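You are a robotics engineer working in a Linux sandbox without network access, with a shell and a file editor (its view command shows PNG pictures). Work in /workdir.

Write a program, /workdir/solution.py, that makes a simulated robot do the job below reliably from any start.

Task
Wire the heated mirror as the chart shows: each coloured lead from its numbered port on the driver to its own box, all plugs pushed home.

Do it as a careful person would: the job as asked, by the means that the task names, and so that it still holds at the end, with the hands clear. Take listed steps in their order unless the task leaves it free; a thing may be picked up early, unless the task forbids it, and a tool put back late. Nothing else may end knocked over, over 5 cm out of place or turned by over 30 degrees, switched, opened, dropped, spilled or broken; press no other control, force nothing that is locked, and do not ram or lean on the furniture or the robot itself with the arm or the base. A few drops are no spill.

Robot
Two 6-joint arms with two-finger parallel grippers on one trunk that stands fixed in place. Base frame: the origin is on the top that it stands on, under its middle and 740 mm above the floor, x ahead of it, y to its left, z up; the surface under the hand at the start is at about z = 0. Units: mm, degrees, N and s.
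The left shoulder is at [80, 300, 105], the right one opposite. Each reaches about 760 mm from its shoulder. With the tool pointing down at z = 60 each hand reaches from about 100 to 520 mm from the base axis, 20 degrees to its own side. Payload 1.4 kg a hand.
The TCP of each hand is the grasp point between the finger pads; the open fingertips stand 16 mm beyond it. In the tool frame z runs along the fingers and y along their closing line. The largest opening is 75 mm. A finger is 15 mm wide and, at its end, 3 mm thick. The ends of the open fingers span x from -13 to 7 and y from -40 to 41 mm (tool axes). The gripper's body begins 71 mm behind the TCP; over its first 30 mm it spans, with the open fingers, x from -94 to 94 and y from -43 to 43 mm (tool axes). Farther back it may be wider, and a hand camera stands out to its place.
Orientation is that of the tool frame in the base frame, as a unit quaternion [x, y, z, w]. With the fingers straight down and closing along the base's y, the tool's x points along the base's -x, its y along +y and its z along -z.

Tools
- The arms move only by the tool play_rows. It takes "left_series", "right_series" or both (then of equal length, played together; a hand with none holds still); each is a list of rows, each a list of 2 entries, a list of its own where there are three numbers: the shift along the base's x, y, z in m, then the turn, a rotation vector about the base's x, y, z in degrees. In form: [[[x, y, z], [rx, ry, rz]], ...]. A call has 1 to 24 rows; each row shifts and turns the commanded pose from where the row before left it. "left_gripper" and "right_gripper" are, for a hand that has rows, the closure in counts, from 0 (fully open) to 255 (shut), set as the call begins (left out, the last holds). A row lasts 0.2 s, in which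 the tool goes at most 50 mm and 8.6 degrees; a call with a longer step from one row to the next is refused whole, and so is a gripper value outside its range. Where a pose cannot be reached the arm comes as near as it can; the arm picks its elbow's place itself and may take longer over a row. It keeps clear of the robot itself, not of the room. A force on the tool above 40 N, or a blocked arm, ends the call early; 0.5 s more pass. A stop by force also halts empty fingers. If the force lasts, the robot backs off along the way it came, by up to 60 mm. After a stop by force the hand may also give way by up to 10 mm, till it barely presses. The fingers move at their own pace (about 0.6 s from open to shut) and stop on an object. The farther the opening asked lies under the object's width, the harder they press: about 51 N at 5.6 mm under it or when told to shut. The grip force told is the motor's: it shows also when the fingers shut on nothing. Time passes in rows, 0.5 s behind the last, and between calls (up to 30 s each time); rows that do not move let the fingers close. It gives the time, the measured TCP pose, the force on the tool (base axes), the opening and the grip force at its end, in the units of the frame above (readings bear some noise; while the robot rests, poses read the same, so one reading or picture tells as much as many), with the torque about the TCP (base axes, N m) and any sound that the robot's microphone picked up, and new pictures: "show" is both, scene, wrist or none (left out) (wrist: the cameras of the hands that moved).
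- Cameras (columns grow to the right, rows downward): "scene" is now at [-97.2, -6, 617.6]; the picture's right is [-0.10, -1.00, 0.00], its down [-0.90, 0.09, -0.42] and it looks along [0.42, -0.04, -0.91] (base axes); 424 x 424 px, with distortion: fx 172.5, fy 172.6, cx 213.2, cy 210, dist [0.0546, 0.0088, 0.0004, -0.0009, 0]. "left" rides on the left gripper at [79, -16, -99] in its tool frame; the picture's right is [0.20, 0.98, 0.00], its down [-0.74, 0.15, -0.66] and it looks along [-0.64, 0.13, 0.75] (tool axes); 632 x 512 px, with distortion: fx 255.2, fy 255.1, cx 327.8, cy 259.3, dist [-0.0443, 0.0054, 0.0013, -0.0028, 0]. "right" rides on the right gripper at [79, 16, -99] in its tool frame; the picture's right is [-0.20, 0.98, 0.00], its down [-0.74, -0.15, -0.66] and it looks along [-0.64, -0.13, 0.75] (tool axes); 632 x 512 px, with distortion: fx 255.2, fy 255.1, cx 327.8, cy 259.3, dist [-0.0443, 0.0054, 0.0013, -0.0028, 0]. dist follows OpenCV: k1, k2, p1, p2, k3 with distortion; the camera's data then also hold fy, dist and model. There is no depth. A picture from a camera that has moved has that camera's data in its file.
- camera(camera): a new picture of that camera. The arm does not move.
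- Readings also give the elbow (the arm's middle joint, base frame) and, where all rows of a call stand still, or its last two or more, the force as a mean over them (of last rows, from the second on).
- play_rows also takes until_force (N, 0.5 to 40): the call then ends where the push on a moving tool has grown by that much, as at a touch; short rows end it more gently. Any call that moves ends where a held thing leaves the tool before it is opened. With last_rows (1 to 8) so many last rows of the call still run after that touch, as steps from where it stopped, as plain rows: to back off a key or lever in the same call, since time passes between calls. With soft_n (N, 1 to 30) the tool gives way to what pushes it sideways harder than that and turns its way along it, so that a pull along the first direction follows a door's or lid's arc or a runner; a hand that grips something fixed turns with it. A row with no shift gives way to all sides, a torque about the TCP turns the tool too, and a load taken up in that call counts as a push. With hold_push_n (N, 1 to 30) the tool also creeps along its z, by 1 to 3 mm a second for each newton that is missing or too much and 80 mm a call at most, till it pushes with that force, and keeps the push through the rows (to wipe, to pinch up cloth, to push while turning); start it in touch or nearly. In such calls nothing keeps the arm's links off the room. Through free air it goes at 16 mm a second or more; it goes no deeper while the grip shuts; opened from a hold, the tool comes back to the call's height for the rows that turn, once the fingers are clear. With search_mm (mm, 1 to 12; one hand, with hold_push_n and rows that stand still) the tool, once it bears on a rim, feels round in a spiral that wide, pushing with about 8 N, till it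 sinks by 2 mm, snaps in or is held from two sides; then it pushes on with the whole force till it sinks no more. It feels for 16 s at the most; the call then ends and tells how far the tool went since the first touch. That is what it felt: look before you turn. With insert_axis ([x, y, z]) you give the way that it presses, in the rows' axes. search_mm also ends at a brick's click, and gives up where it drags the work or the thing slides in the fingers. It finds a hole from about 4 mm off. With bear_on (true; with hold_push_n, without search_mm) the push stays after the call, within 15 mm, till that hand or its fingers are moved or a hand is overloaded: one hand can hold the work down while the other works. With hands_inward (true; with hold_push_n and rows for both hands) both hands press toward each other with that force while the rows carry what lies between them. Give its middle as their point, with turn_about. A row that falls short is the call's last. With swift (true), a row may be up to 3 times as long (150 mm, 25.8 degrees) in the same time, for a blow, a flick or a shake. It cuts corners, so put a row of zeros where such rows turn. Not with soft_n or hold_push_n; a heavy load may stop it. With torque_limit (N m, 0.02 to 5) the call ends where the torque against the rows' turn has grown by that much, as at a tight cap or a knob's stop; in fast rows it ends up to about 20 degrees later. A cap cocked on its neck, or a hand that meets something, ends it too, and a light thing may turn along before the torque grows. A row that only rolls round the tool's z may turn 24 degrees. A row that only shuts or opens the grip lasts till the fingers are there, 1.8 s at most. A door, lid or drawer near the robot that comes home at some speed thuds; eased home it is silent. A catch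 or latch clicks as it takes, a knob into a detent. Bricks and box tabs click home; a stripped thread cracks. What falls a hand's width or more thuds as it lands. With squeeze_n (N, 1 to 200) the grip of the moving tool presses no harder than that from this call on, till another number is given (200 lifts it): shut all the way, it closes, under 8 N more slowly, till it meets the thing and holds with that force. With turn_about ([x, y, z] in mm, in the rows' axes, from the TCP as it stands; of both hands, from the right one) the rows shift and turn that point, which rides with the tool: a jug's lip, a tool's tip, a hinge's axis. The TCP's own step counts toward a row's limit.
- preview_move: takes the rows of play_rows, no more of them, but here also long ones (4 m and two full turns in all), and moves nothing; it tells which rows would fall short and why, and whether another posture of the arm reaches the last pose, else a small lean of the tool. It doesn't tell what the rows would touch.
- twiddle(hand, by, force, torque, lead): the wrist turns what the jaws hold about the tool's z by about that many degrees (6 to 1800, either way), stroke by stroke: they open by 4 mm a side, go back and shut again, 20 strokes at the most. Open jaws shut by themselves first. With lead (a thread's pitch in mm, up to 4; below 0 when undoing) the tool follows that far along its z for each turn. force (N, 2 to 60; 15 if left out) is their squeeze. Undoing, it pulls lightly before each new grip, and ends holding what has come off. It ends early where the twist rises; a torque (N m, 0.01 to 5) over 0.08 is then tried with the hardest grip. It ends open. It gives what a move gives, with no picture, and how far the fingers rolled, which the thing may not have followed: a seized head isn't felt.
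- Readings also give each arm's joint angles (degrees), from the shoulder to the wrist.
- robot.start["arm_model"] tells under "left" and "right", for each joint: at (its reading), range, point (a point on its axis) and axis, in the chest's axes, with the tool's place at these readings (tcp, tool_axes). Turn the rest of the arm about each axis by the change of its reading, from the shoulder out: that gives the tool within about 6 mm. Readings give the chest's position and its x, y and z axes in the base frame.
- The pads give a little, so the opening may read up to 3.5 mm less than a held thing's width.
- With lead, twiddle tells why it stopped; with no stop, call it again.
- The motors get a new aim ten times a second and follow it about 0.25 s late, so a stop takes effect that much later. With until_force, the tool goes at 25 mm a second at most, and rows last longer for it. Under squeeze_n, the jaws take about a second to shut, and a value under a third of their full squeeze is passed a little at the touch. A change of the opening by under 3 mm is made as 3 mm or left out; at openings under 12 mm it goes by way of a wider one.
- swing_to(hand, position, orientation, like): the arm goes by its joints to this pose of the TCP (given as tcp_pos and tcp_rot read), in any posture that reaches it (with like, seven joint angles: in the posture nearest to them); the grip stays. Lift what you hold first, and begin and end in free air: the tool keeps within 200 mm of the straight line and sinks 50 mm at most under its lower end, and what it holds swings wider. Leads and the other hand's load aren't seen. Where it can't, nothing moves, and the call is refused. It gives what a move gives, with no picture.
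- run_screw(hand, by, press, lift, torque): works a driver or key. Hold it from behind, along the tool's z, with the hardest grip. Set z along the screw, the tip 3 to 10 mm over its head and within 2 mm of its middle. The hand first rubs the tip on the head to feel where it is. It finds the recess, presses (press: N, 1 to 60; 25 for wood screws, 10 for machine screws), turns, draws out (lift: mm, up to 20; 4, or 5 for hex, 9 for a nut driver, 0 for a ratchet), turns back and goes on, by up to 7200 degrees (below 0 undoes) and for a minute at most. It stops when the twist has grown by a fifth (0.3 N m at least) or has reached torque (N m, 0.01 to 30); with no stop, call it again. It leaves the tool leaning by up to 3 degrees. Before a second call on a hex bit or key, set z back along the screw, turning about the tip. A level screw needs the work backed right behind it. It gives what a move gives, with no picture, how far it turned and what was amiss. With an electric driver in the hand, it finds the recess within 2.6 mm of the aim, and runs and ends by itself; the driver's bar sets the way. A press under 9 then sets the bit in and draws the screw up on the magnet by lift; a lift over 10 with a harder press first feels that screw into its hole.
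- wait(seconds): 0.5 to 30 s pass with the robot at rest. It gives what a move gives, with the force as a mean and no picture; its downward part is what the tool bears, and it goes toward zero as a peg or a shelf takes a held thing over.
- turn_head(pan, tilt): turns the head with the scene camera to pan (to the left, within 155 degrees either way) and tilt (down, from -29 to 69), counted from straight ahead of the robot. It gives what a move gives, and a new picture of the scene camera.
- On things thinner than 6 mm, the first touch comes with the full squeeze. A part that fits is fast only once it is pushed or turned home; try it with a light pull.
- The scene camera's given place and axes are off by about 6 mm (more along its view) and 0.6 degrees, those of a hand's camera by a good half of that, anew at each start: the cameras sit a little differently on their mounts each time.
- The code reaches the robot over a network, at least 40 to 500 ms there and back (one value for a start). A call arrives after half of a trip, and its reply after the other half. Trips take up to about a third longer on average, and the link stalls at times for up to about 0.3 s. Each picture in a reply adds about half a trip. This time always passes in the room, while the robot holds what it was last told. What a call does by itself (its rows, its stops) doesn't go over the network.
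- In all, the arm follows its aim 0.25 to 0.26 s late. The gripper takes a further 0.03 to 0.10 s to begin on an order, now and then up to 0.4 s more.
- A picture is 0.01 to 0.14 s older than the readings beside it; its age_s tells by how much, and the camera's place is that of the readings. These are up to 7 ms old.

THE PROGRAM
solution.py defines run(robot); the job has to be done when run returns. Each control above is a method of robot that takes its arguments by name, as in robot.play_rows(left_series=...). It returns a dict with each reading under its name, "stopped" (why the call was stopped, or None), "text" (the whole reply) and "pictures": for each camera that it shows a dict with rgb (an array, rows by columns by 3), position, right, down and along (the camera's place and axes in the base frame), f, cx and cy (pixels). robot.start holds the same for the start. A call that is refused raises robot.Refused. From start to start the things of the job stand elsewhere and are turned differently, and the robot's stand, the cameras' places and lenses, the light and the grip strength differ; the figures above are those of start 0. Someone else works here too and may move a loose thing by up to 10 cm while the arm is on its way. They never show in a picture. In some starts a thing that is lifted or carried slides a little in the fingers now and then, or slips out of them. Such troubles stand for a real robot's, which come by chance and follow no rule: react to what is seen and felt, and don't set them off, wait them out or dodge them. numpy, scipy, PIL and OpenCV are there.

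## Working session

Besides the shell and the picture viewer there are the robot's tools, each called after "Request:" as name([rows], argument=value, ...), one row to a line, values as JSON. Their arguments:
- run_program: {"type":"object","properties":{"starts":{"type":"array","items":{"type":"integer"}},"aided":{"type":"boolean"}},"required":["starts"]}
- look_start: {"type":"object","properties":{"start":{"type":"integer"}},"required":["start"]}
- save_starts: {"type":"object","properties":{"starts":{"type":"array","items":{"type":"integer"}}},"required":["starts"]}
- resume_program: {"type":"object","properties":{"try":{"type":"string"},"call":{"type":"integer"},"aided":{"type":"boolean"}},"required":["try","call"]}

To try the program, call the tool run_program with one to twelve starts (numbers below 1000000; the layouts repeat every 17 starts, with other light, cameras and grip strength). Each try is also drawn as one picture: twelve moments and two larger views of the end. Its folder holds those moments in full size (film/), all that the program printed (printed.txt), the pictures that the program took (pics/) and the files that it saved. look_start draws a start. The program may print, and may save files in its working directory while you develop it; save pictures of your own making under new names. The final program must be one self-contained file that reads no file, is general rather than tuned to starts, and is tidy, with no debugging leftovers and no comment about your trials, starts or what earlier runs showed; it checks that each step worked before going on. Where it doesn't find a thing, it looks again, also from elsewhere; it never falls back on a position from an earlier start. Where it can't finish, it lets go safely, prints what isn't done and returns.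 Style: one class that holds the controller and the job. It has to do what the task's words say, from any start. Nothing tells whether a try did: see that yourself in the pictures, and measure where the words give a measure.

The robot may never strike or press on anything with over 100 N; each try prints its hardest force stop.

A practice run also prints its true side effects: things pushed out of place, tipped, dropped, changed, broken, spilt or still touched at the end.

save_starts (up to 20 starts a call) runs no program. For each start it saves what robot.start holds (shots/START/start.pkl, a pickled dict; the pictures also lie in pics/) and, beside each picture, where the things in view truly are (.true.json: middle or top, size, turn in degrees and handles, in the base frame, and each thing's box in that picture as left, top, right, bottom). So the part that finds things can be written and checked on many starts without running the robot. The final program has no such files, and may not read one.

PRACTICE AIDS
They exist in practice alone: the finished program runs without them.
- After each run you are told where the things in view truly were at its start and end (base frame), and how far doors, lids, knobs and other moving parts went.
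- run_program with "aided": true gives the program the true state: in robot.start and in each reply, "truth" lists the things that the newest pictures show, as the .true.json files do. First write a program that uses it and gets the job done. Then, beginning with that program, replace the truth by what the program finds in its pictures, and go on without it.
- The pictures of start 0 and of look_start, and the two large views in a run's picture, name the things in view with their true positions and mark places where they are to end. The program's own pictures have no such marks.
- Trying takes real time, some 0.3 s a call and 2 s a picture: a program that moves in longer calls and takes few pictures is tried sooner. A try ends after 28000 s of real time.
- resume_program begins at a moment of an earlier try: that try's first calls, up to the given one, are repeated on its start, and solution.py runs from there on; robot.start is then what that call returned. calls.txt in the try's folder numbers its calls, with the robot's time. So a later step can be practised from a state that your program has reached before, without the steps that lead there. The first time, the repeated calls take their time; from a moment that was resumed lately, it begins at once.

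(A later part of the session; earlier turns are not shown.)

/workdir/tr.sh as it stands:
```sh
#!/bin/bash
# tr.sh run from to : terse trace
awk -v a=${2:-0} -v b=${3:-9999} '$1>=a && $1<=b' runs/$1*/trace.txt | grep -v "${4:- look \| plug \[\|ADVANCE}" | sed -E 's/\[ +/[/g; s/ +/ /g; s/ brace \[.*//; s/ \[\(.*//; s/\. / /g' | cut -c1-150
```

Request:
run_program(starts=[0,1,4,12], aided=true)

```text
start 0: the program ran to its end; ended at 1850 s after 1480 calls; force stops 0; side effects: lm red b is still touched; picture: runs/025_start0/film.png
truly, at the start (base frame, mm): yellow lead middle [384.0, -384.0, 11.0]; yellow plug middle [262.0, -372.0, 15.0], turned -86.0 degrees; yellow plug middle [265.0, -414.0, 15.0], turned -86.0 degrees; blue lead middle [352.0, 390.0, 11.0]; blue plug middle [230.0, 365.0, 15.0], turned -88.0 degrees; red lead middle [390.0, -468.0, 11.0]; red plug middle [268.0, -456.0, 15.0], turned -86.0 degrees; red plug middle [271.0, -498.0, 15.0], turned -86.0 degrees; green lead middle [355.0, 306.0, 11.0]; green plug middle [234.0, 323.0, 15.0], turned -88.0 degrees; green plug middle [235.0, 281.0, 15.0], turned -88.0 degrees; lead board middle [324.0, 347.0, 4.0], turned -88.0 degrees; cable board middle [357.0, -429.0, 4.0], turned -86.0 degrees; wiring chart middle [612.0, 290.0, 133.0], turned -92.0 degrees; heated mirror middle [288.0, -26.0, 27.0], turned -101.0 degrees; folded green t-shirt middle [615.0, -499.0, 10.0], turned -1.0 degrees
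truly, at the end (base frame, mm): yellow lead middle [320.0, -38.0, 37.0]; yellow plug middle [235.0, 31.0, 19.0], turned 94.0 degrees; blue lead middle [241.0, 41.0, 22.0]; blue plug middle [190.0, -64.0, 20.0], turned -35.0 degrees; blue plug middle [356.0, -18.0, 34.0], turned 78.0 degrees; red lead middle [307.0, -3.0, 36.0]; red plug middle [346.0, -59.0, 34.0], turned 79.0 degrees; red plug middle [224.0, 94.0, 30.0], turned 168.0 degrees; green lead middle [303.0, -119.0, 30.0]; green plug middle [322.0, -191.0, 34.0], turned 75.0 degrees; green plug middle [338.0, -101.0, 33.0], turned 80.0 degrees; heated mirror middle [288.0, -26.0, 27.0], turned -101.0 degrees; lead board middle [324.0, 347.0, 4.0], turned -88.0 degrees; small red t-shirt middle [612.0, -90.0, 22.0], its own corners (two of the hem, then the upper outer ends) [[561.0, -113.0, 3.0], [616.0, -84.0, 2.0], [644.0, -152.0, 1.0], [568.0, 25.0, 2.0]], the middle of its top edge [657.0, -55.0, 2.0], 22% lying open; wiring chart middle [612.0, 290.0, 133.0], turned -92.0 degrees
Setback: the free hand cannot hold the mirror
Setback: the left hand did not arrive
Setback: the free hand cannot hold the mirror
CRASH         ^^^^^^^^^^^^^^^^^^^^^^^^^^^^^^^^^^^^^^^
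RuntimeError: too many setbacks

start 1: the program ran to its end; ended at 1857 s after 1257 calls; force stops 11, the hardest at 42 N; side effects: none; picture: runs/025_start1/film.png
truly, at the start (base frame, mm): yellow lead middle [365.0, -542.0, 11.0]; yellow plug middle [247.0, -509.0, 15.0], turned -96.0 degrees; yellow plug middle [243.0, -551.0, 15.0], turned -96.0 degrees; blue lead middle [392.0, 275.0, 11.0]; blue plug middle [278.0, 326.0, 15.0], turned -104.0 degrees; blue plug middle [268.0, 286.0, 15.0], turned -104.0 degrees; red lead middle [357.0, -625.0, 11.0]; red plug middle [238.0, -593.0, 15.0], turned -96.0 degrees; red plug middle [234.0, -634.0, 15.0], turned -96.0 degrees; green lead middle [371.0, 194.0, 11.0]; green plug middle [260.0, 244.0, 15.0], turned -104.0 degrees; green plug middle [249.0, 204.0, 15.0], turned -104.0 degrees; lead board middle [353.0, 242.0, 4.0], turned -104.0 degrees; heated mirror middle [294.0, -132.0, 27.0], turned -89.0 degrees; wiring chart middle [634.0, 183.0, 133.0], turned -90.0 degrees; small red t-shirt middle [612.0, -190.0, 22.0], its own corners (two of the hem, then the upper outer ends) [[561.0, -213.0, 3.0], [616.0, -184.0, 2.0], [644.0, -252.0, 1.0], [568.0, -75.0, 2.0]], the middle of its top edge [657.0, -155.0, 2.0], 22% lying open
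truly, at the end (base frame, mm): yellow lead middle [239.0, -28.0, 26.0]; yellow plug middle [357.0, -68.0, 34.0], turned 90.0 degrees; yellow plug middle [358.0, 23.0, 34.0], turned 104.0 degrees; blue lead middle [222.0, -122.0, 28.0]; blue plug middle [211.0, -252.0, 34.0], turned 180.0 degrees; blue plug middle [360.0, -111.0, 34.0], turned -88.0 degrees; red lead middle [238.0, -205.0, 18.0]; red plug middle [357.0, -152.0, 33.0], turned 87.0 degrees; red plug middle [261.0, -198.0, 21.0], turned 134.0 degrees; green lead middle [347.0, -205.0, 35.0]; green plug middle [358.0, -286.0, 34.0], turned 88.0 degrees; green plug middle [359.0, -195.0, 34.0], turned 92.0 degrees; cable board middle [331.0, -581.0, 4.0], turned -96.0 degrees; lead board middle [353.0, 242.0, 4.0], turned -104.0 degrees
Setback: the free hand cannot hold the mirror
Setback: the free hand cannot hold the mirror
Setback: the right hand did not arrive
Given up: the mirror is not where it was
Not done: no plug is home in HEATER.

start 4: the program ran to its end; ended at 1693 s after 917 calls; force stops 2, the hardest at 40 N; side effects: lm yellow b is still touched; picture: runs/025_start4/film.png
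truly, at the start (base frame, mm): yellow lead middle [378.0, -224.0, 11.0]; yellow plug middle [259.0, -196.0, 15.0], turned -93.0 degrees; yellow plug middle [256.0, -238.0, 15.0], turned -93.0 degrees; blue lead middle [391.0, 544.0, 11.0]; blue plug middle [267.0, 548.0, 15.0], turned -82.0 degrees; blue plug middle [273.0, 506.0, 15.0], turned -82.0 degrees; red lead middle [374.0, -307.0, 11.0]; red plug middle [254.0, -280.0, 15.0], turned -93.0 degrees; red plug middle [252.0, -322.0, 15.0], turned -93.0 degrees; green lead middle [403.0, 461.0, 11.0]; green plug middle [281.0, 465.0, 15.0], turned -82.0 degrees; green plug middle [287.0, 423.0, 15.0], turned -82.0 degrees; cable board middle [346.0, -264.0, 4.0], turned -93.0 degrees; lead board middle [368.0, 498.0, 4.0], turned -82.0 degrees; folded blue t-shirt middle [618.0, -297.0, 31.0], turned 1.0 degrees; folded green t-shirt middle [615.0, -299.0, 10.0], turned -1.0 degrees
truly, at the end (base frame, mm): yellow lead middle [291.0, 267.0, 40.0]; yellow plug middle [383.0, 242.0, 33.0], turned -59.0 degrees; yellow plug middle [374.0, 334.0, 28.0], turned 13.0 degrees; blue lead middle [391.0, 544.0, 11.0]; blue plug middle [267.0, 548.0, 15.0], turned -82.0 degrees; blue plug middle [273.0, 506.0, 15.0], turned -82.0 degrees; red lead middle [374.0, -307.0, 11.0]; red plug middle [254.0, -280.0, 15.0], turned -93.0 degrees; red plug middle [252.0, -322.0, 15.0], turned -93.0 degrees; green lead middle [275.0, 91.0, 20.0]; heated mirror middle [321.0, 177.0, 27.0], turned -89.0 degrees; lead board middle [368.0, 498.0, 4.0], turned -82.0 degrees; wiring chart middle [630.0, 495.0, 133.0], turned -90.0 degrees; small red t-shirt middle [612.0, 110.0, 22.0], its own corners (two of the hem, then the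 upper outer ends) [[561.0, 87.0, 3.0], [616.0, 116.0, 2.0], [644.0, 48.0, 1.0], [568.0, 225.0, 2.0]], the middle of its top edge [657.0, 145.0, 2.0], 22% lying open
Setback: the right hand did not arrive
Setback: the right hand did not arrive
Setback: the right hand did not arrive
Setback: the right hand did not arrive
Setback: the right hand did not arrive
CRASH         ^^^^^^^^^^^^^^^^^^^^^^^^^^^^^^^^^^^^^^^
RuntimeError: too many setbacks

start 12: the program ran to its end; ended at 533 s after 423 calls; force stops 0; side effects: lm mirror is still touched; picture: runs/025_start12/film.png
truly, at the start (base frame, mm): yellow lead middle [366.0, -359.0, 11.0]; yellow plug middle [258.0, -301.0, 15.0], turned -108.0 degrees; yellow plug middle [245.0, -341.0, 15.0], turned -108.0 degrees; blue lead middle [386.0, 442.0, 11.0]; blue plug middle [275.0, 499.0, 15.0], turned -107.0 degrees; blue plug middle [262.0, 459.0, 15.0], turned -107.0 degrees; red lead middle [340.0, -439.0, 11.0]; red plug middle [232.0, -381.0, 15.0], turned -108.0 degrees; green lead middle [361.0, 362.0, 11.0]; green plug middle [252.0, 418.0, 15.0], turned -107.0 degrees; green plug middle [239.0, 378.0, 15.0], turned -107.0 degrees; lead board middle [344.0, 411.0, 4.0], turned -107.0 degrees; cable board middle [325.0, -390.0, 4.0], turned -108.0 degrees; folded blue t-shirt middle [618.0, -397.0, 31.0], turned 1.0 degrees; folded green t-shirt middle [615.0, -399.0, 10.0], turned -1.0 degrees; heated mirror middle [290.0, 9.0, 27.0], turned -83.0 degrees
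truly, at the end (base frame, mm): yellow lead middle [345.0, -209.0, 19.0]; yellow plug middle [296.0, -113.0, 20.0], turned 172.0 degrees; yellow plug middle [243.0, -296.0, 15.0], turned -95.0 degrees; blue plug middle [262.0, 459.0, 15.0], turned -107.0 degrees; red lead middle [340.0, -439.0, 11.0]; red plug middle [232.0, -381.0, 15.0], turned -108.0 degrees; red plug middle [219.0, -421.0, 15.0], turned -108.0 degrees; green lead middle [304.0, 54.0, 23.0]; green plug middle [243.0, 228.0, 10.0], turned -164.0 degrees; green plug middle [360.0, -46.0, 34.0], turned 97.0 degrees; heated mirror middle [290.0, 10.0, 27.0], turned -83.0 degrees; small red t-shirt middle [612.0, 10.0, 22.0], its own corners (two of the hem, then the upper outer ends) [[561.0, -13.0, 3.0], [616.0, 16.0, 2.0], [644.0, -52.0, 1.0], [568.0, 125.0, 2.0]], the middle of its top edge [657.0, 45.0, 2.0], 22% lying open; cable board middle [325.0, -390.0, 4.0], turned -108.0 degrees; lead board middle [344.0, 411.0, 4.0], turned -107.0 degrees
Setback: the free hand cannot hold the mirror
Setback: the free hand cannot hold the mirror
Setback: the free hand cannot hold the mirror
Setback: the free hand cannot hold the mirror
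Setback: the right hand did not arrive
CRASH         ^^^^^^^^^^^^^^^^^^^^^^^^^^^^^^^^^^^^^^^
RuntimeError: too many setbacks
```

```bash
cd /workdir; for r in 025_start0 025_start1; do echo == $r; grep -E "SETBACK|SEATED|FAILED|INSERT|LAY|STOP|LOST|CRASH|END |HEARD|INSPECT" runs/$r/trace.txt | sed -E 's/\[ +/[/g; s/ +/ /g; s/\[\(.*//' | cut -c1-110; done
```

```text
== 025_start0
 24 56 LAY green left 2 [-95. 0. -108.]
 33 72 plan green from [-94.9 3.4 -104.3] [0.5 inf inf inf inf 1.7 2. 1.9] 0 END lean 0
 35 77 plan green from [-94.1 2.7 -108.8] [0.5 inf 2. inf inf 1.7 2. 1.9] 0 END lean 0
 40 85 INSERT green left 0 4 lean 0 mirror [289. -30.5 -11.4] 
 68 113 FAILED 4 [288.6 -29.4 -11.4]
 69 115 LAY green left 0 [-80. -60. -120.]
 78 131 plan green from [-82. -57.6 -106.2] [1. inf inf inf inf 1.7 2. 2.1] 0 END lean 0
 80 136 plan green from [-81.4 -58.7 -109.8] [1. inf 2.1 inf inf 1.9 2.1 2.1] 0 END lean 0
 87 146 INSERT green left 0 4 lean 0 mirror [288.6 -29.4 -11.6] 
128 161 SETBACK the free hand cannot hold the mirror
129 171 LAY green left 0 [-5. 120. 48.]
139 192 plan green from [3.2 65.9 -17.3] [1. inf inf inf 0.4 1.6 1.9 1.8] 4 END lean 0
143 208 plan green from [3.2 65.8 -16.1] [1. inf inf inf 0.4 1.6 1.9 1.8] 4 END lean 0
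150 217 INSERT green right 4 4 lean 0 mirror [290.6 -28.1 -11.3] 
173 249 HEARD snap
173 249 SEATED 4 [288.7 -28.9 -11.7]
186 274 LAY green left 1 [10. 150. 36.]
195 290 plan green from [2.4 165.8 52.3] [1.2 1.6 1.9 1.8 0.4 inf inf inf] 4 END lean 0
199 307 plan green from [2.6 166.2 52.8] [1.2 1.6 1.9 1.8 0.4 inf inf inf] 4 END lean 0
208 317 INSERT green right 4 LAMP B lean 0 mirror [288.3 -27.1 -11.8] 
257 386 FAILED LAMP B [288.4 -27.9 -11.5]
257 386 LAY green right 4 [-50. 45. 0.]
268 409 plan green from [-53.6 46.3 39.1] [1.2 2. 2.3 2.2 0.8 inf inf inf] 4 END lean 0
270 414 plan green from [-54.5 45.7 39. ] [1.2 2. 2.3 2.2 0.8 inf inf inf] 4 END lean 0
277 424 INSERT green right 4 LAMP B lean 0 mirror [288.2 -27. -11.7] 
327 502 HEARD snap
327 502 SEATED LAMP B [288.1 -28.2 -11.6]
333 515 plan yellow from [37.1 -349.6 -164.2] [inf inf inf inf inf 1.9 1.8 2.3] 6 END lean 10
335 520 plan yellow from [37.4 -348.2 -163.9] [inf inf inf inf inf 1.9 1.8 2.2] 6 END lean 10
341 529 INSERT yellow right 6 1 lean 10 mirror [288.1 -28.2 -11.6] 
393 573 FAILED 1 [288.1 -26.3 -12. ]
398 588 SETBACK the left hand did not arrive
402 601 plan yellow from [56.7 63. -0. ] [0.2 inf inf inf 0.7 1.1 2.4 inf] 0 END lean 0
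404 606 plan yellow from [56.7 63. 0. ] [0.2 inf inf inf 0.7 1.1 2.4 inf] 0 END lean 0
409 614 INSERT yellow left 0 1 lean 0 mirror [288. -26.7 -11.9] 
444 657 FAILED 1 [287.7 -26.8 -11.9]
444 657 LAY yellow left 0 [-95. -60. -108.]
455 681 plan yellow from [-58.8 -60.9 -71.1] [0.8 inf inf inf inf 1.3 2.3 2.1] 0 END lean 0
457 686 plan yellow from [-56.5 -64.9 -75.4] [0.8 inf inf inf inf 1.3 2.2 2.1] 0 END lean 0
462 694 INSERT yellow left 0 1 lean 0 mirror [287.3 -27.4 -11.7] 
490 722 FAILED 1 [287.4 -26.8 -11.5]
491 724 LAY yellow left 0 [-35. 75. 0.]
500 737 plan yellow from [-63.8 62.3 9.6] [1.3 inf 2.2 inf 0.7 1.3 2.2 2.2] 4 END lean 0
504 753 LOST yellow [237.6 47.1 18.9 0. -1.3 -1.9] 
506 757 plan yellow from [-64.1 63.8 11.6] [1.3 inf inf inf 0.7 inf 2.2 inf] 4 END lean 0
508 763 LOST yellow [237.8 48.8 20.8 0. 16.3 0. ] 
510 767 plan yellow from [-64.2 63.8 11.8] [1.3 inf inf inf 0.7 inf 2.2 inf] 4 END lean 0
512 772 LOST yellow [237.7 49. 20.4 0. 15.2 0.3] 
514 776 plan yellow from [-64. 64.4 5.8] [1.3 inf 2.3 inf 0.7 1.3 2.2 2.1] 4 END lean 0
516 782 LOST yellow [238.1 49.7 19.2 0. -3.9 -5.8] 
518 787 plan yellow from [-64.3 64. 8.8] [1.3 inf inf inf 0.7 1.3 2.2 inf] 4 END lean 0
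520 793 LOST yellow [237.8 49.5 19.9 -0. 8.7 -2.8] 
522 797 plan yellow from [-64.3 64.1 8.5] [1.3 inf inf inf 0.7 1.3 2.2 inf] 4 END lean 0
524 803 LOST yellow [237.7 49.7 19.7 0. 8. -3.1] 
526 807 plan yellow from [-64. 64.4 8.5] [1.3 inf 2.3 inf 0.7 1.3 2.2 inf] 4 END lean 0
528 813 LOST yellow [238.1 50.1 18.9 0. 3.2 -3. ] 
530 817 plan yellow from [-64.3 64.1 8.5] [1.3 inf inf inf 0.7 1.3 2.2 inf] 4 END lean 0
532 823 LOST yellow [237.9 49.9 19.7 0. 8.6 -3.1] 
534 827 plan yellow from [-64. 64.2 10.1] [1.3 inf 2.3 inf 0.7 1.4 2.2 inf] 4 END lean 0
536 833 LOST yellow [238.4 49.9 19.7 -0. 9.3 -1.5] 
538 837 plan yellow from [-64.1 64.4 7.4] [1.3 inf 2.3 inf 0.7 1.3 2.2 2.2] 4 END lean 0
540 843 LOST yellow [238.4 50.3 18.8 0. 2.9 -4.2] 
542 847 plan yellow from [-63.9 64.4 8.1] [1.3 inf 2.3 inf 0.7 1.3 2.2 inf] 4 END lean 0
544 854 LOST yellow [238.7 50.2 19. -0. 3.8 -3.5] 
546 858 plan yellow from [-63.9 64.7 7.5] [1.3 inf 2.3 inf 0.7 1.3 2.2 2.2] 4 END lean 0
548 864 LOST yellow [238.8 50.5 18.6 -0. 1.3 -4.1] 
550 868 plan yellow from [-64.3 64.1 8.7] [1.3 inf inf inf 0.7 1.3 2.2 inf] 4 END lean 0
552 874 LOST yellow [238.4 50. 19.9 0. 8.6 -2.9] 
554 878 plan yellow from [-64.1 64. 9.6] [1.3 inf inf inf 0.7 1.3 2.2 inf] 4 END lean 0
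556 884 LOST yellow [238.5 50. 19.6 -0. 10.3 -2.1] 
558 888 plan yellow from [-64.3 63.8 10.2] [1.3 inf inf inf 0.7 1.4 2.2 inf] 4 END lean 0
560 894 LOST yellow [238.3 49.9 20.2 -0. 13.6 -1.4] 
562 898 plan yellow from [-64.3 64. 10.3] [1.3 inf inf inf 0.7 1.4 2.2 inf] 4 END lean 0
564 904 LOST yellow [238.3 50. 20.1 -0. 11.9 -1.3] 
576 928 LAY blue left 2 [-95. 0. -108.]
585 945 plan blue from [-95.4 2.1 -101.7] [0.3 inf inf inf inf 1.5 1.8 1.8] 0 END lean 0
587 950 plan blue from [-95.2 2. -103.7] [0.3 inf inf inf inf 1.5 1.8 1.8] 0 END lean 0
592 958 INSERT blue left 0 2 lean 0 mirror [288.1 -26.4 -11.5] 
613 997 HEARD snap
613 997 SEATED 2 [287.7 -26.6 -11.6]
645 1035 LAY blue left 0 [-80. -60. -108.]
674 1062 plan blue from [-93. -65.1 -125.1] [2. 2.2 2.5 2.5 inf 2.2 2.5 1. ] 7 END lean -20
676 1074 LOST blue [183.4 -72. 19.2 -0. -3.6 -136.7] 
719 1113 plan blue from [-93.5 -64.6 -134.4] [2.2 2.4 2.7 2.7 inf 2.1 2.7 1.2] 7 END lean -30
721 1128 plan blue from [-93.2 -64.5 -119. ] [2.2 inf 2.7 inf inf 2.1 2.7 1.2] 7 END lean -30
723 1132 LOST blue [183.1 -71.5 20.2 0. 11.1 -130.7] 
763 1169 plan blue from [-93.6 -63.7 -134.8] [2.2 2.4 2.7 2.7 inf 1.7 2.8 1.2] 7 END lean -30
765 1184 plan blue from [-93.9 -64.6 -119. ] [2.2 inf 2.7 inf inf 1.7 2.7 1.2] 7 END lean -30
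770 1193 INSERT blue right 7 SENSOR lean -30 mirror [287. -27.8 -11.8] 
819 1253 FAILED SENSOR [286.5 -27.6 -11.5]
819 1253 LAY blue right 7 [-50. -60. -120.]
854 1271 plan blue from [-47.1 -54.8 -109. ] [2.6 3.1 3.3 inf inf 3. 3.3 1.8] 7 END lean -30
856 1282 plan blue from [-47.3 -55.2 -108.6] [2.6 3.1 3.3 inf inf 3. 3.3 1.8] 7 END lean -30
861 1290 INSERT blue right 7 SENSOR lean -30 mirror [287.4 -27.3 -11.5] 
910 1336 FAILED SENSOR [287.2 -27.5 -11.5]
910 1336 LAY blue right 7 [-95. -60. -108.]
959 1387 plan blue from [-92.7 -52.9 -121.7] [2.5 3.3 3.6 3.6 inf 2.1 3.7 2.3] 5 END lean 10
962 1404 LOST blue [186.4 -60.7 20.2 0. -8.2 -133.3] 
1003 1440 plan blue from [-92.6 -53. -120.9] [2.5 3.3 3.6 3.6 inf 2.1 3.8 2.3] 5 END lean 10
1005 1455 plan blue from [-94.5 -48.3 -115.8] [2.5 inf 3.6 inf inf 2.1 3.6 2.3] 5 END lean 10
1007 1459 LOST blue [185.7 -56.3 19.2 0. 3.9 -127.4] 
1048 1496 plan blue from [-92.4 -53.3 -120. ] [2.5 2.9 3.2 3.3 inf 1.7 3.3 2.3] 5 END lean 10
1051 1512 LOST blue [186.8 -61.6 20.1 -0. -8. -131.7] 
1091 1547 plan blue from [-92.7 -52.3 -122.6] [2.5 2.9 3.2 3.1 inf 1.7 inf 2.3] 5 END lean 10
1094 1563 plan blue from [-94.8 -48.5 -115.8] [2.5 3. 3.2 inf inf 1.7 3.2 2.3] 5 END lean 10
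1096 1567 LOST blue [185.2 -56.9 18.7 0. 1.2 -127.4] 
1123 1570 plan blue from [-94.5 -47.2 -116.4] [2.5 3.6 3.8 inf inf 3.5 3.8 2.3] 7 END lean -30
1125 1581 LOST blue [185.6 -55.6 18.6 0. -0.6 -128.1] 
1152 1584 plan blue from [-94.6 -47.5 -116.4] [2.5 3.6 3.8 inf inf 3.5 3.8 2.3] 7 END lean -30
1154 1595 LOST blue [185.7 -55.9 18.5 0. -0. -128. ] 
1181 1598 plan blue from [-94.6 -47.7 -116.1] [2.5 3.6 3.8 inf inf 3.5 3.8 2.3] 7 END lean -30
1183 1609 LOST blue [185.6 -56. 18.6 0. -0.4 -127.8] 
1210 1612 plan blue from [-94.6 -47.8 -116.7] [2.5 3.6 3.8 inf inf 3.5 3.8 2.3] 7 END lean -30
1212 1623 LOST blue [185.7 -56.1 18.5 0. -0.1 -128.3] 
1239 1625 plan blue from [-94.4 -47.6 -116.2] [2.5 3.6 3.8 inf inf 3.5 3.8 2.3] 7 END lean -30
1241 1637 LOST blue [186. -55.9 18.5 0. -0.2 -127.9] 
1268 1639 plan blue from [-94.5 -47.8 -116.5] [2.5 3.6 3.8 inf inf 3.5 3.8 2.3] 7 END lean -30
1270 1651 LOST blue [185.8 -56. 18.7 0. 1.3 -128.2] 
1297 1653 plan blue from [-94.6 -47.6 -116.4] [2.5 3.6 3.8 inf inf 3.5 3.8 2.3] 7 END lean -30
1299 1665 LOST blue [185.8 -55.8 18.6 0. 0.5 -128.1] 
1326 1667 plan blue from [-94.6 -47.6 -116. ] [2.5 3.6 3.8 inf inf 3.5 3.8 2.3] 7 END lean -30
1328 1679 LOST blue [185.7 -55.8 18.6 0. -0.9 -127.7] 
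1355 1681 plan blue from [-94.5 -47.5 -116. ] [2.5 3.6 3.8 inf inf 3.5 3.8 2.3] 7 END lean -30
1357 1693 LOST blue [185.8 -55.8 18.6 0. -0.6 -127.7] 
1359 1698 plan red from [54.4 -432.2 -164.3] [inf inf inf inf inf 1.8 1.7 2. ] 6 END lean -10
1361 1704 plan red from [55.2 -431.2 -163.9] [inf inf inf inf inf 1.8 1.7 2. ] 6 END lean -10
1367 1713 INSERT red right 6 3 lean -10 mirror [287.9 -28.4 -11.7] []
1418 1788 HEARD snap
1418 1788 SEATED 3 [286.9 -27.6 -11.9]
1424 1804 plan red from [92.6 -332.4 -100.2] [inf inf inf inf 1. 1.7 2. 1.9] 4 END lean 20
1426 1810 plan red from [97.2 -328.8 -97.7] [inf inf inf inf 1. 1.7 2. 1.9] 4 END lean 20
1436 1822 INSERT red right 4 HEATER lean 20 mirror [286.9 -27.6 -11.9] 
1480 1842 SETBACK the free hand cannot hold the mirror
1480 1842 CRASH ) | <run_path>.Setback: the free hand cannot hold the mirror | | During handling of the above 
1480 1842 END 4 real 2710 s cpu 223
== 025_start1
 26 52 LAY yellow right 5 [-95. -60. 108.]
 35 68 plan yellow from [-94. -61.7 106. ] [inf inf inf 1.9 0.5 1.7 2. 2. ] 4 END lean 10
 37 74 plan yellow from [-94.8 -62.1 112.4] [inf inf inf 2. 0.5 1.7 2.1 1.9] 4 END lean 10
 42 81 INSERT yellow right 4 1 lean 10 mirror [296.2 -133.6 1.1] 
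 63 117 HEARD snap
 63 117 SEATED 1 [298.6 -135.8 0.4]
 68 129 plan yellow from [-85.2 -298.4 -94.5] [inf inf inf inf 1.2 inf 2.9 inf] 4 END lean 0
 70 134 plan yellow from [-85.3 -298.1 -93.9] [inf inf inf inf 1.2 inf 2.8 inf] 4 END lean 0
 76 142 INSERT yellow right 4 LAMP A lean 0 mirror [298.6 -135.8 0.4] 
120 160 SETBACK the free hand cannot hold the mirror
121 167 LAY yellow right 4 [10. 120. 24.]
132 188 plan yellow from [15.3 137.4 62.9] [inf 1.9 2.2 2.5 1.2 inf inf inf] 4 END lean 0
134 192 plan yellow from [15.2 137.3 63.6] [inf 1.9 2.2 2.5 1.2 inf inf inf] 4 END lean 0
139 199 INSERT yellow right 4 LAMP A lean 0 mirror [298.8 -135.2 0.4] 
184 214 SETBACK the free hand cannot hold the mirror
185 221 LAY yellow right 4 [-50. -60. -72.]
195 239 plan yellow from [-50.1 -59.3 -68.3] [0.7 inf inf inf 1.2 1.9 2.2 2.1] 0 END lean 0
199 256 plan yellow from [-49.8 -58.8 -68.8] [0.7 inf inf inf 1.2 1.9 2.2 2.1] 0 END lean 0
204 263 INSERT yellow left 0 LAMP A lean 0 mirror [299.1 -136.6 0.2] 
259 333 HEARD snap
259 333 SEATED LAMP A [300.7 -138.3 -0.5]
264 343 plan green from [-39.4 331.9 165.7] [inf 2.2 2.6 3. inf inf inf inf] 1 END lean -30
266 347 plan green from [-38.8 328.8 164.1] [inf 2.2 2.6 3. inf inf inf inf] 1 END lean -30
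272 355 INSERT green left 1 4 lean -30 mirror [296.6 -127.5 -0.8] 
295 389 HEARD snap
295 389 SEATED 4 [300.9 -140.7 -0.4]
301 403 plan green from [-12.5 218.4 99.2] [inf 2.5 3.1 2.7 0.3 inf inf inf] 4 END lean 0
305 418 plan green from [-12.9 222.8 98.8] [inf 2.5 3.1 2.7 0.3 inf inf inf] 4 END lean 0
313 427 INSERT green right 4 LAMP B lean 0 mirror [300.6 -139.8 -0.3] 
379 504 HEARD snap
379 504 SEATED LAMP B [300.9 -139.6 -0.2]
382 508 SETBACK the right hand did not arrive
387 524 plan blue from [-22.6 427.5 165.1] [inf 1.9 1.2 2.1 inf inf inf inf] 2 END lean 0
389 528 plan blue from [-21.6 427. 164. ] [inf 1.9 1.2 2.1 inf inf inf inf] 2 END lean 0
395 536 INSERT blue left 2 2 lean 0 mirror [300.9 -139.6 -0.2] 
454 602 FAILED 2 [300.7 -140.2 -0.1]
454 602 LAY blue left 2 [-80. -30. -144.]
467 634 plan blue from [-75.9 -23.1 -159. ] [0.9 2. 2. 2.2 inf 2. 2.3 2.2] 0 END lean -10
471 652 plan blue from [-76.3 -23.9 -158.4] [0.9 2.1 inf 2.3 inf 2. 2.3 2.2] 0 END lean -10
476 658 INSERT blue left 0 2 lean -10 mirror [300.2 -139.6 -0.2] 
494 686 HEARD snap
494 686 SEATED 2 [300.4 -139.2 -0.1]
513 716 LAY blue left 0 [-95. 15. -108.]
528 742 plan blue from [-93.5 11.6 -150.4] [1.3 1.5 1.8 1.7 inf 0.3 1. 0.4] 5 END lean 0
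530 747 plan blue from [-94.3 10.6 -150.7] [1.3 1.5 1.8 1.7 inf 0.3 1. 0.4] 5 END lean 0
537 756 INSERT blue right 5 SENSOR lean 0 mirror [299.9 -138.7 -0. ] 
560 792 HEARD snap
560 792 SEATED SENSOR [299.4 -138.8 0. ]
606 884 LAY red right 5 [-35. -60. 96.]
616 902 plan red from [-37.3 -72.7 90.3] [inf inf inf inf 0.3 1.9 2.4 inf] 4 END lean 0
618 908 plan red from [-36.5 -72.4 92.6] [inf inf inf inf 0.3 1.9 2.6 2.4] 4 END lean 0
623 915 INSERT red right 4 3 lean 0 mirror [299.1 -137. 0.1] 
700 1002 STOP stopped in row 14 (right hand): the arm was blocked; the commanded pose is now the measured one
703 1004 FAILED 3 [295.8 -138. 0.2]
704 1006 LAY red right 4 [-35. -15. 84.]
715 1026 plan red from [-36. -17.1 83.1] [inf inf inf 2.8 0.8 inf 2.7 inf] 4 END lean 0
717 1031 plan red from [-35.5 -17. 85.3] [inf inf inf 2.8 0.8 inf 2.7 inf] 4 END lean 0
722 1039 INSERT red right 4 3 lean 0 mirror [298.4 -136.9 0.1] 
750 1085 STOP stopped in row 13 (right hand): the force on the tool passed its limit at 40 N (the readings are
784 1127 STOP stopped in row 13 (left hand): the force on the tool passed its limit at 41 N (the readings are 
787 1130 FAILED 3 [298.7 -137.5 0.1]
788 1131 LAY red right 4 [-35. -60. 96.]
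799 1153 plan red from [-35.1 -59.7 97.4] [inf inf inf inf 1.3 3.1 3.4 3.4] 4 END lean 0
801 1158 plan red from [-34.7 -59.6 98.2] [inf inf inf 3. 1.3 2.8 3.1 3.4] 4 END lean 0
806 1166 INSERT red right 4 3 lean 0 mirror [299.1 -137.2 0.1] 
834 1212 STOP stopped in row 12 (left hand): the force on the tool passed its limit at 41 N (the readings are 
854 1238 STOP stopped in row 12 (left hand): the force on the tool passed its limit at 41 N (the readings are 
874 1264 STOP stopped in row 13 (left hand): the force on the tool passed its limit at 41 N (the readings are 
877 1267 FAILED 3 [296.4 -139. 0.2]
878 1268 LAY red right 4 [-35. -15. 84.]
889 1288 plan red from [-35.3 -15. 86.1] [inf inf inf 3.9 1.8 inf 3.6 inf] 4 END lean 0
891 1294 plan red from [-35.3 -15.5 86. ] [inf inf inf 3.8 1.8 inf 3.6 inf] 4 END lean 0
896 1301 INSERT red right 4 3 lean 0 mirror [298.6 -137. 0.1] 
926 1347 STOP stopped in row 12 (right hand): the force on the tool passed its limit at 40 N (the readings are
958 1388 STOP stopped in row 13 (left hand): the force on the tool passed its limit at 40 N (the readings are 
961 1390 FAILED 3 [298.6 -137.8 0.1]
962 1391 LAY red right 4 [-35. -60. 96.]
973 1413 plan red from [-35.4 -57.9 98.9] [inf inf inf inf 2.3 4.1 4.4 4.3] 4 END lean 0
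975 1418 plan red from [-35.1 -57.8 98.9] [inf inf inf inf 2.3 3.7 4. 4.2] 4 END lean 0
980 1425 INSERT red right 4 3 lean 0 mirror [299.2 -137.5 0.1] 
1012 1473 STOP stopped in row 13 (right hand): the force on the tool passed its limit at 40 N (the readings ar
1041 1506 FAILED 3 [298.6 -138.1 0.2]
1041 1506 LAY red right 4 [-35. -15. 96.]
1052 1527 plan red from [-33.7 -16.6 91.1] [inf inf inf 3.8 2.8 inf 4.4 inf] 4 END lean 0
1054 1532 plan red from [-32.9 -16.1 94.7] [inf inf inf 4.1 2.8 4.2 4.3 inf] 4 END lean 0
1059 1540 INSERT red right 4 3 lean 0 mirror [299.2 -137.6 0.1] 
1087 1585 STOP stopped in row 13 (left hand): the force on the tool passed its limit at 42 N (the readings are
1121 1626 STOP stopped in row 13 (left hand): the force on the tool passed its limit at 40 N (the readings are
1124 1628 FAILED 3 [299. -138.2 0. ]
1125 1630 LAY red right 4 [10. 105. 0.]
1136 1648 plan red from [4.5 108.6 32.9] [0.7 3. 1.6 3.4 2.2 inf inf inf] 0 END lean -20
1140 1664 plan red from [4.1 108.3 32.9] [0.7 3. 1.6 3.4 2.2 inf inf inf] 0 END lean -20
1145 1671 INSERT red left 0 3 lean -20 mirror [299.3 -137.8 -0.1] 
1166 1694 STOP stopped in row 10 (right hand): the force on the tool passed its limit at 40 N (the readings ar
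1169 1701 HEARD snap
1169 1701 SEATED 3 [299.2 -136.7 -0.1]
1187 1734 LAY red right 4 [-35. -30. 96.]
1199 1757 LOST red [265. -200.8 19.9 0. -7.4 43.6] 
1203 1764 LOST red [265.9 -201.5 19.3 0. -4.3 52.3] 
1207 1772 LOST red [265.9 -201.6 18.9 -0. -1.1 53.3] 
1211 1779 LOST red [266.2 -201.5 18.9 -0. -1.7 52.6] 
1215 1787 LOST red [266.4 -201.5 18.9 0. 2.9 52.7] 
1219 1794 LOST red [266.3 -201.7 18.8 0. -0.8 52.8] 
1221 1797 plan red from [-32.9 -64.2 52.5] [inf inf inf inf 2.1 inf inf inf] 4 END lean -30
1223 1801 LOST red [266.7 -201.6 18.6 -0. 0.2 52.7] 
1225 1804 plan red from [-33.3 -64.4 52. ] [inf inf inf inf 2.1 inf inf inf] 4 END lean -30
1227 1808 LOST red [266.3 -201.7 19.2 0. 4.2 52.1] 
1229 1811 plan red from [-33.1 -64.2 52.4] [inf inf inf inf 2.1 inf inf inf] 4 END lean -30
1231 1815 LOST red [266.6 -201.6 18.7 0. 0.7 52.6] 
1233 1818 plan red from [-33.3 -64.3 52.2] [inf inf inf inf 2.1 inf inf inf] 4 END lean -30
1235 1823 LOST red [266.4 -201.6 19.1 0. -3. 52.4] 
1237 1826 plan red from [-33.4 -64.6 49.9] [inf inf inf inf 2.2 inf inf inf] 4 END lean -30
1239 1831 LOST red [266.4 -202. 20.1 0. -8.3 50. ] 
1239 1831 INSPECT
1255 1850 SETBACK None
1257 1857 END 7 real 3985 s cpu 195
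```

View /workdir/runs/025_start1/film.png

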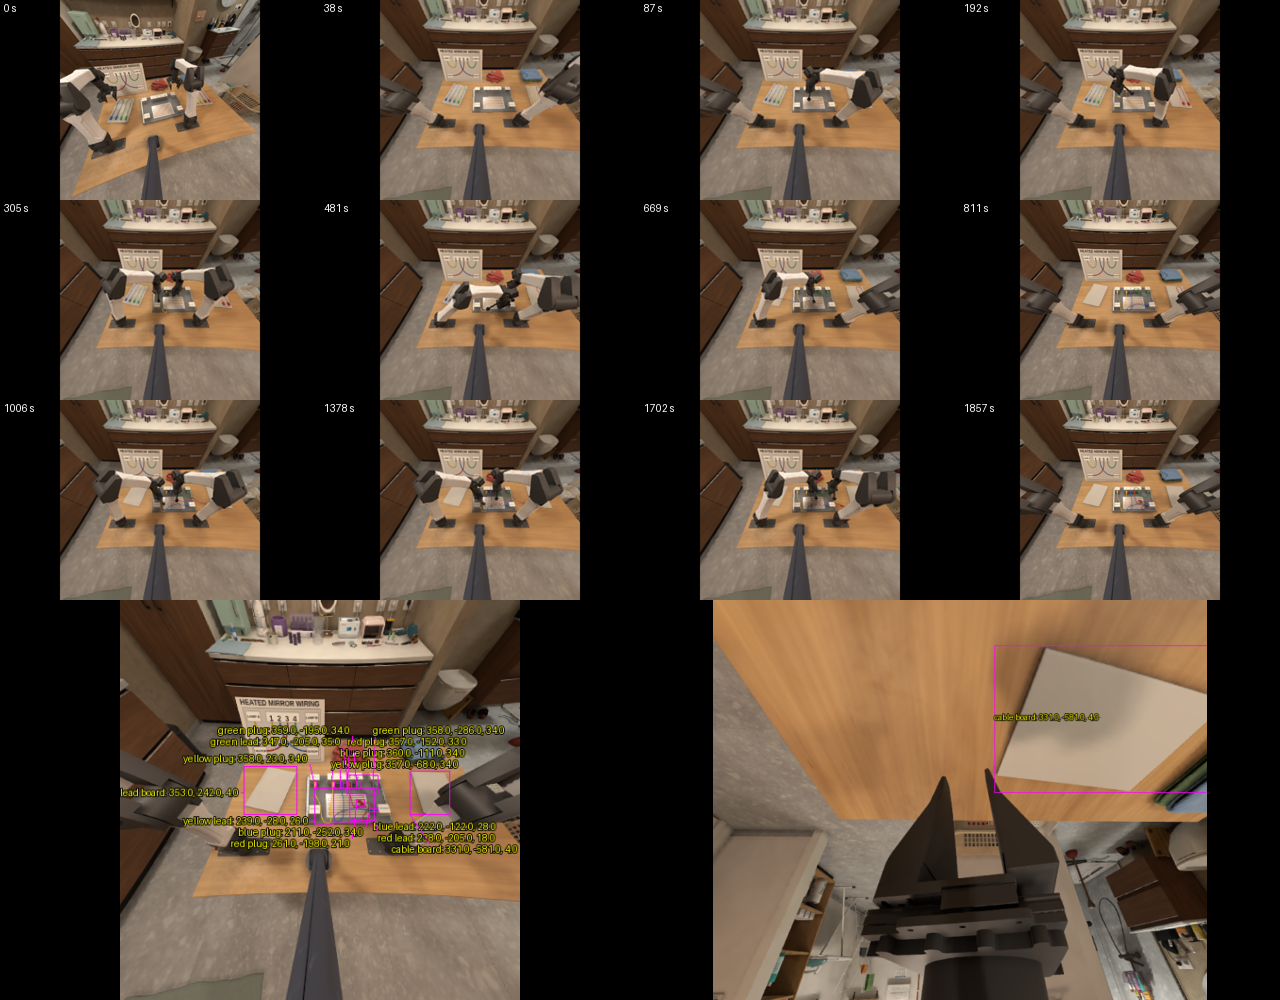

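```bash
cd /workdir && ./tr.sh 025_start0 40 68; echo; ./tr.sh 025_start0 208 257 | grep -v preview
```

```text
 40 85 INSERT green left 0 4 lean 0 mirror [289 -30.5 -11.4]
 42 91 at [-35.5 -0.8 40 0.3 -3.6 -0.5] true [-34.6 -1.7 39 ] 90 held [-1.9 -0 1.1 -4.2] 
 44 93 at [-28.6 -0.6 2.7 -0.1 -1.2 0.3] true [-27.6 -1.3 2 ] 87 held [-1.6 0.1 1 -5.7] 
 46 94 at [-23.8 0.6 -0.1 0.3 -0.9 -0.1] true [-22.7 -0.4 -1 ] 86 held [-2.3 -0.1 1.1 -5.7] 
 48 96 at [-16 -0.2 0.2 -0.2 0 0.2] true [-14.4 -0.8 0 ] 85 held [-1.9 0 0.9 -3 ] 
 50 98 at [-13.3 -0.6 -0.8 -0.1 5.8 0.2] true [-12.3 -1.4 -1 ] 85 held [-1.9 -0 1 -2.3] 
 52 100 at [-16.1 3.1 -6.4 0.7 0.8 0 ] true [-15 2.1 -7 ] 90 held [-2.8 -0.1 1.7 -6.5] 
 54 101 at [-12.9 0.1 0 -0.3 -6 0 ] true [-11.5 -0.2 -1 ] 91 held [-2.2 0.1 1.5 -5.9] 
 56 103 at [-12.3 -2.4 6.9 -0.6 -0.9 -0 ] true [-10.9 -3.2 6 ] 86 held [-3.1 -0.2 1.5 -5.2] 
 58 105 at [-16.2 1.2 -2.5 0.5 1.1 -0.1] true [-14.6 0.2 -3 ] 84 held [-2.2 -0.1 1 -2.1] 
 60 107 at [-14.5 -0 -5 0.2 5.9 -0.2] true [-13.4 -0.6 -6 ] 85 held [-2.1 0 1 -3.3] 
 62 108 at [-14.5 1 1.4 0.2 0 0.2] true [-12.7 0.6 1 ] 91 held [-2.4 0 1.7 -5.2] 
 64 110 at [-13.7 0.2 0.7 -0.1 -5.4 0.2] true [-12.5 -0.4 0 ] 91 held [-2.1 0 1.4 -5.2] 
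 66 112 at [-16.1 -2.2 6.4 -0.6 -0.8 -0.2] true [-15 -3 5.] 86 held [-2.7 -0.1 1.4 -5.8] 
 68 113 at [-13.9 0.9 -1.1 -0 0.3 -0.1] true [-12.7 0.6 -2 ] 85 held [-2.7 -0.1 1.2 -3.6] 
 68 113 FAILED 4 [288.6 -29.4 -11.4]

208 317 INSERT green right 4 LAMP B lean 0 mirror [288.3 -27.1 -11.8]
210 323 at [-33 5.7 46 1 -0.6 0 ] true [-31.4 4.8 44 ] 88 held [1 -0.4 -0.4 -0.9] 
212 325 at [-31.1 -0.7 -1.6 -0.1 0.3 -0.2] true [-29.3 -0.9 -4 ] 88 held [0.9 -0.6 -0.1 -0.1] 
214 327 at [-25.5 -2.2 -1.3 -0.4 0.2 -0.2] true [-24 -1.9 -3 ] 88 held [0.1 -0.3 0.3 -0.6] 
216 329 at [-17.7 -0.9 -1 -0.1 0.1 0.1] true [-16.1 -0.4 -3 ] 88 held [0.3 -0.7 0.2 -0.5] 
218 330 at [-13.1 0.1 0.8 0 0.1 0.1] true [-11.2 0.6 -1 ] 88 held [0.4 -0.6 0.2 -0.4] 
224 344 braced left [-108.4 -39.5 13.3] tilt 30 calls 5
226 350 push 14 
227 350 at [-11.6 0.1 -1.2 0.1 2.2 0.6] true [-10.2 0.7 -3 ] 86 held [0.8 -0.5 -0.2 -0.7] 
229 352 at [-18.8 -1.1 0.8 -0.2 0.3 0 ] true [-17.1 -0.6 -1 ] 88 held [-0.1 -0.4 0.4 -0.9] 
231 354 at [-22.2 0.4 -2.1 0.1 0.2 0.2] true [-20.4 0.8 -4 ] 88 held [0.6 -0.6 0.1 -0.3] 
233 356 at [-19.8 1.2 -1.3 0.4 -0.4 0 ] true [-17.5 1.4 -3 ] 88 held [0.1 -0.5 0.3 -0.8] 
235 357 at [-13.8 0.2 -2.2 0.1 -0.1 -0.1] true [-12.2 0.4 -4 ] 88 held [0.2 -0.6 0.3 -0.1] 
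237 359 at [-12 0.2 -1.9 -0 -0.1 -0 ] true [-10.2 0.7 -4 ] 88 held [0 -0.3 0.4 -0.3] 
240 367 push 14 
241 367 at [-11.7 -0.4 -3.4 -0.1 2.8 0.4] true [-10.1 -0.2 -6 ] 85 held [0.5 -0.5 -0.2 -0.7] 
243 369 at [-18.2 -2 -1.5 -0.8 0.8 -0.2] true [-16.9 -1.6 -4 ] 87 held [0.3 -0.5 0.2 -0.5] 
245 371 at [-19.2 1.3 3.4 0.5 -0.6 -0 ] true [-17.5 1.4 1 ] 89 held [0 -0.5 0.6 -0.2] 
247 373 at [-16 0.6 1.8 0.2 -0.3 -0.1] true [-14.4 1 0 ] 88 held [0.2 -0.3 0.4 -0.7] 
249 374 at [-13.7 0.1 2.2 0 -0.3 0.3] true [-12.2 0.4 0 ] 88 held [-0.1 -0.3 0.5 -0.5] 
251 376 at [-11.5 -0.2 1.8 0.1 0.4 0.1] true [-10.1 -0.2 0 ] 88 held [0.1 -0.4 0.4 -0.4] 
254 384 push 14 
255 384 at [-11.8 -1.1 -1.1 -0.2 2.9 0.2] true [-9.9 -1.2 -3 ] 85 held [-0 -0.2 0.3 0.3] 
257 386 at [-18.6 -1.2 1.6 -0.2 0.8 -0 ] true [-16.9 -1.6 -1 ] 87 held [0 -0.6 0.4 -0.3] 
257 386 FAILED LAMP B [288.4 -27.9 -11.5]
257 386 LAY green right 4 [-50 45 0.]
```

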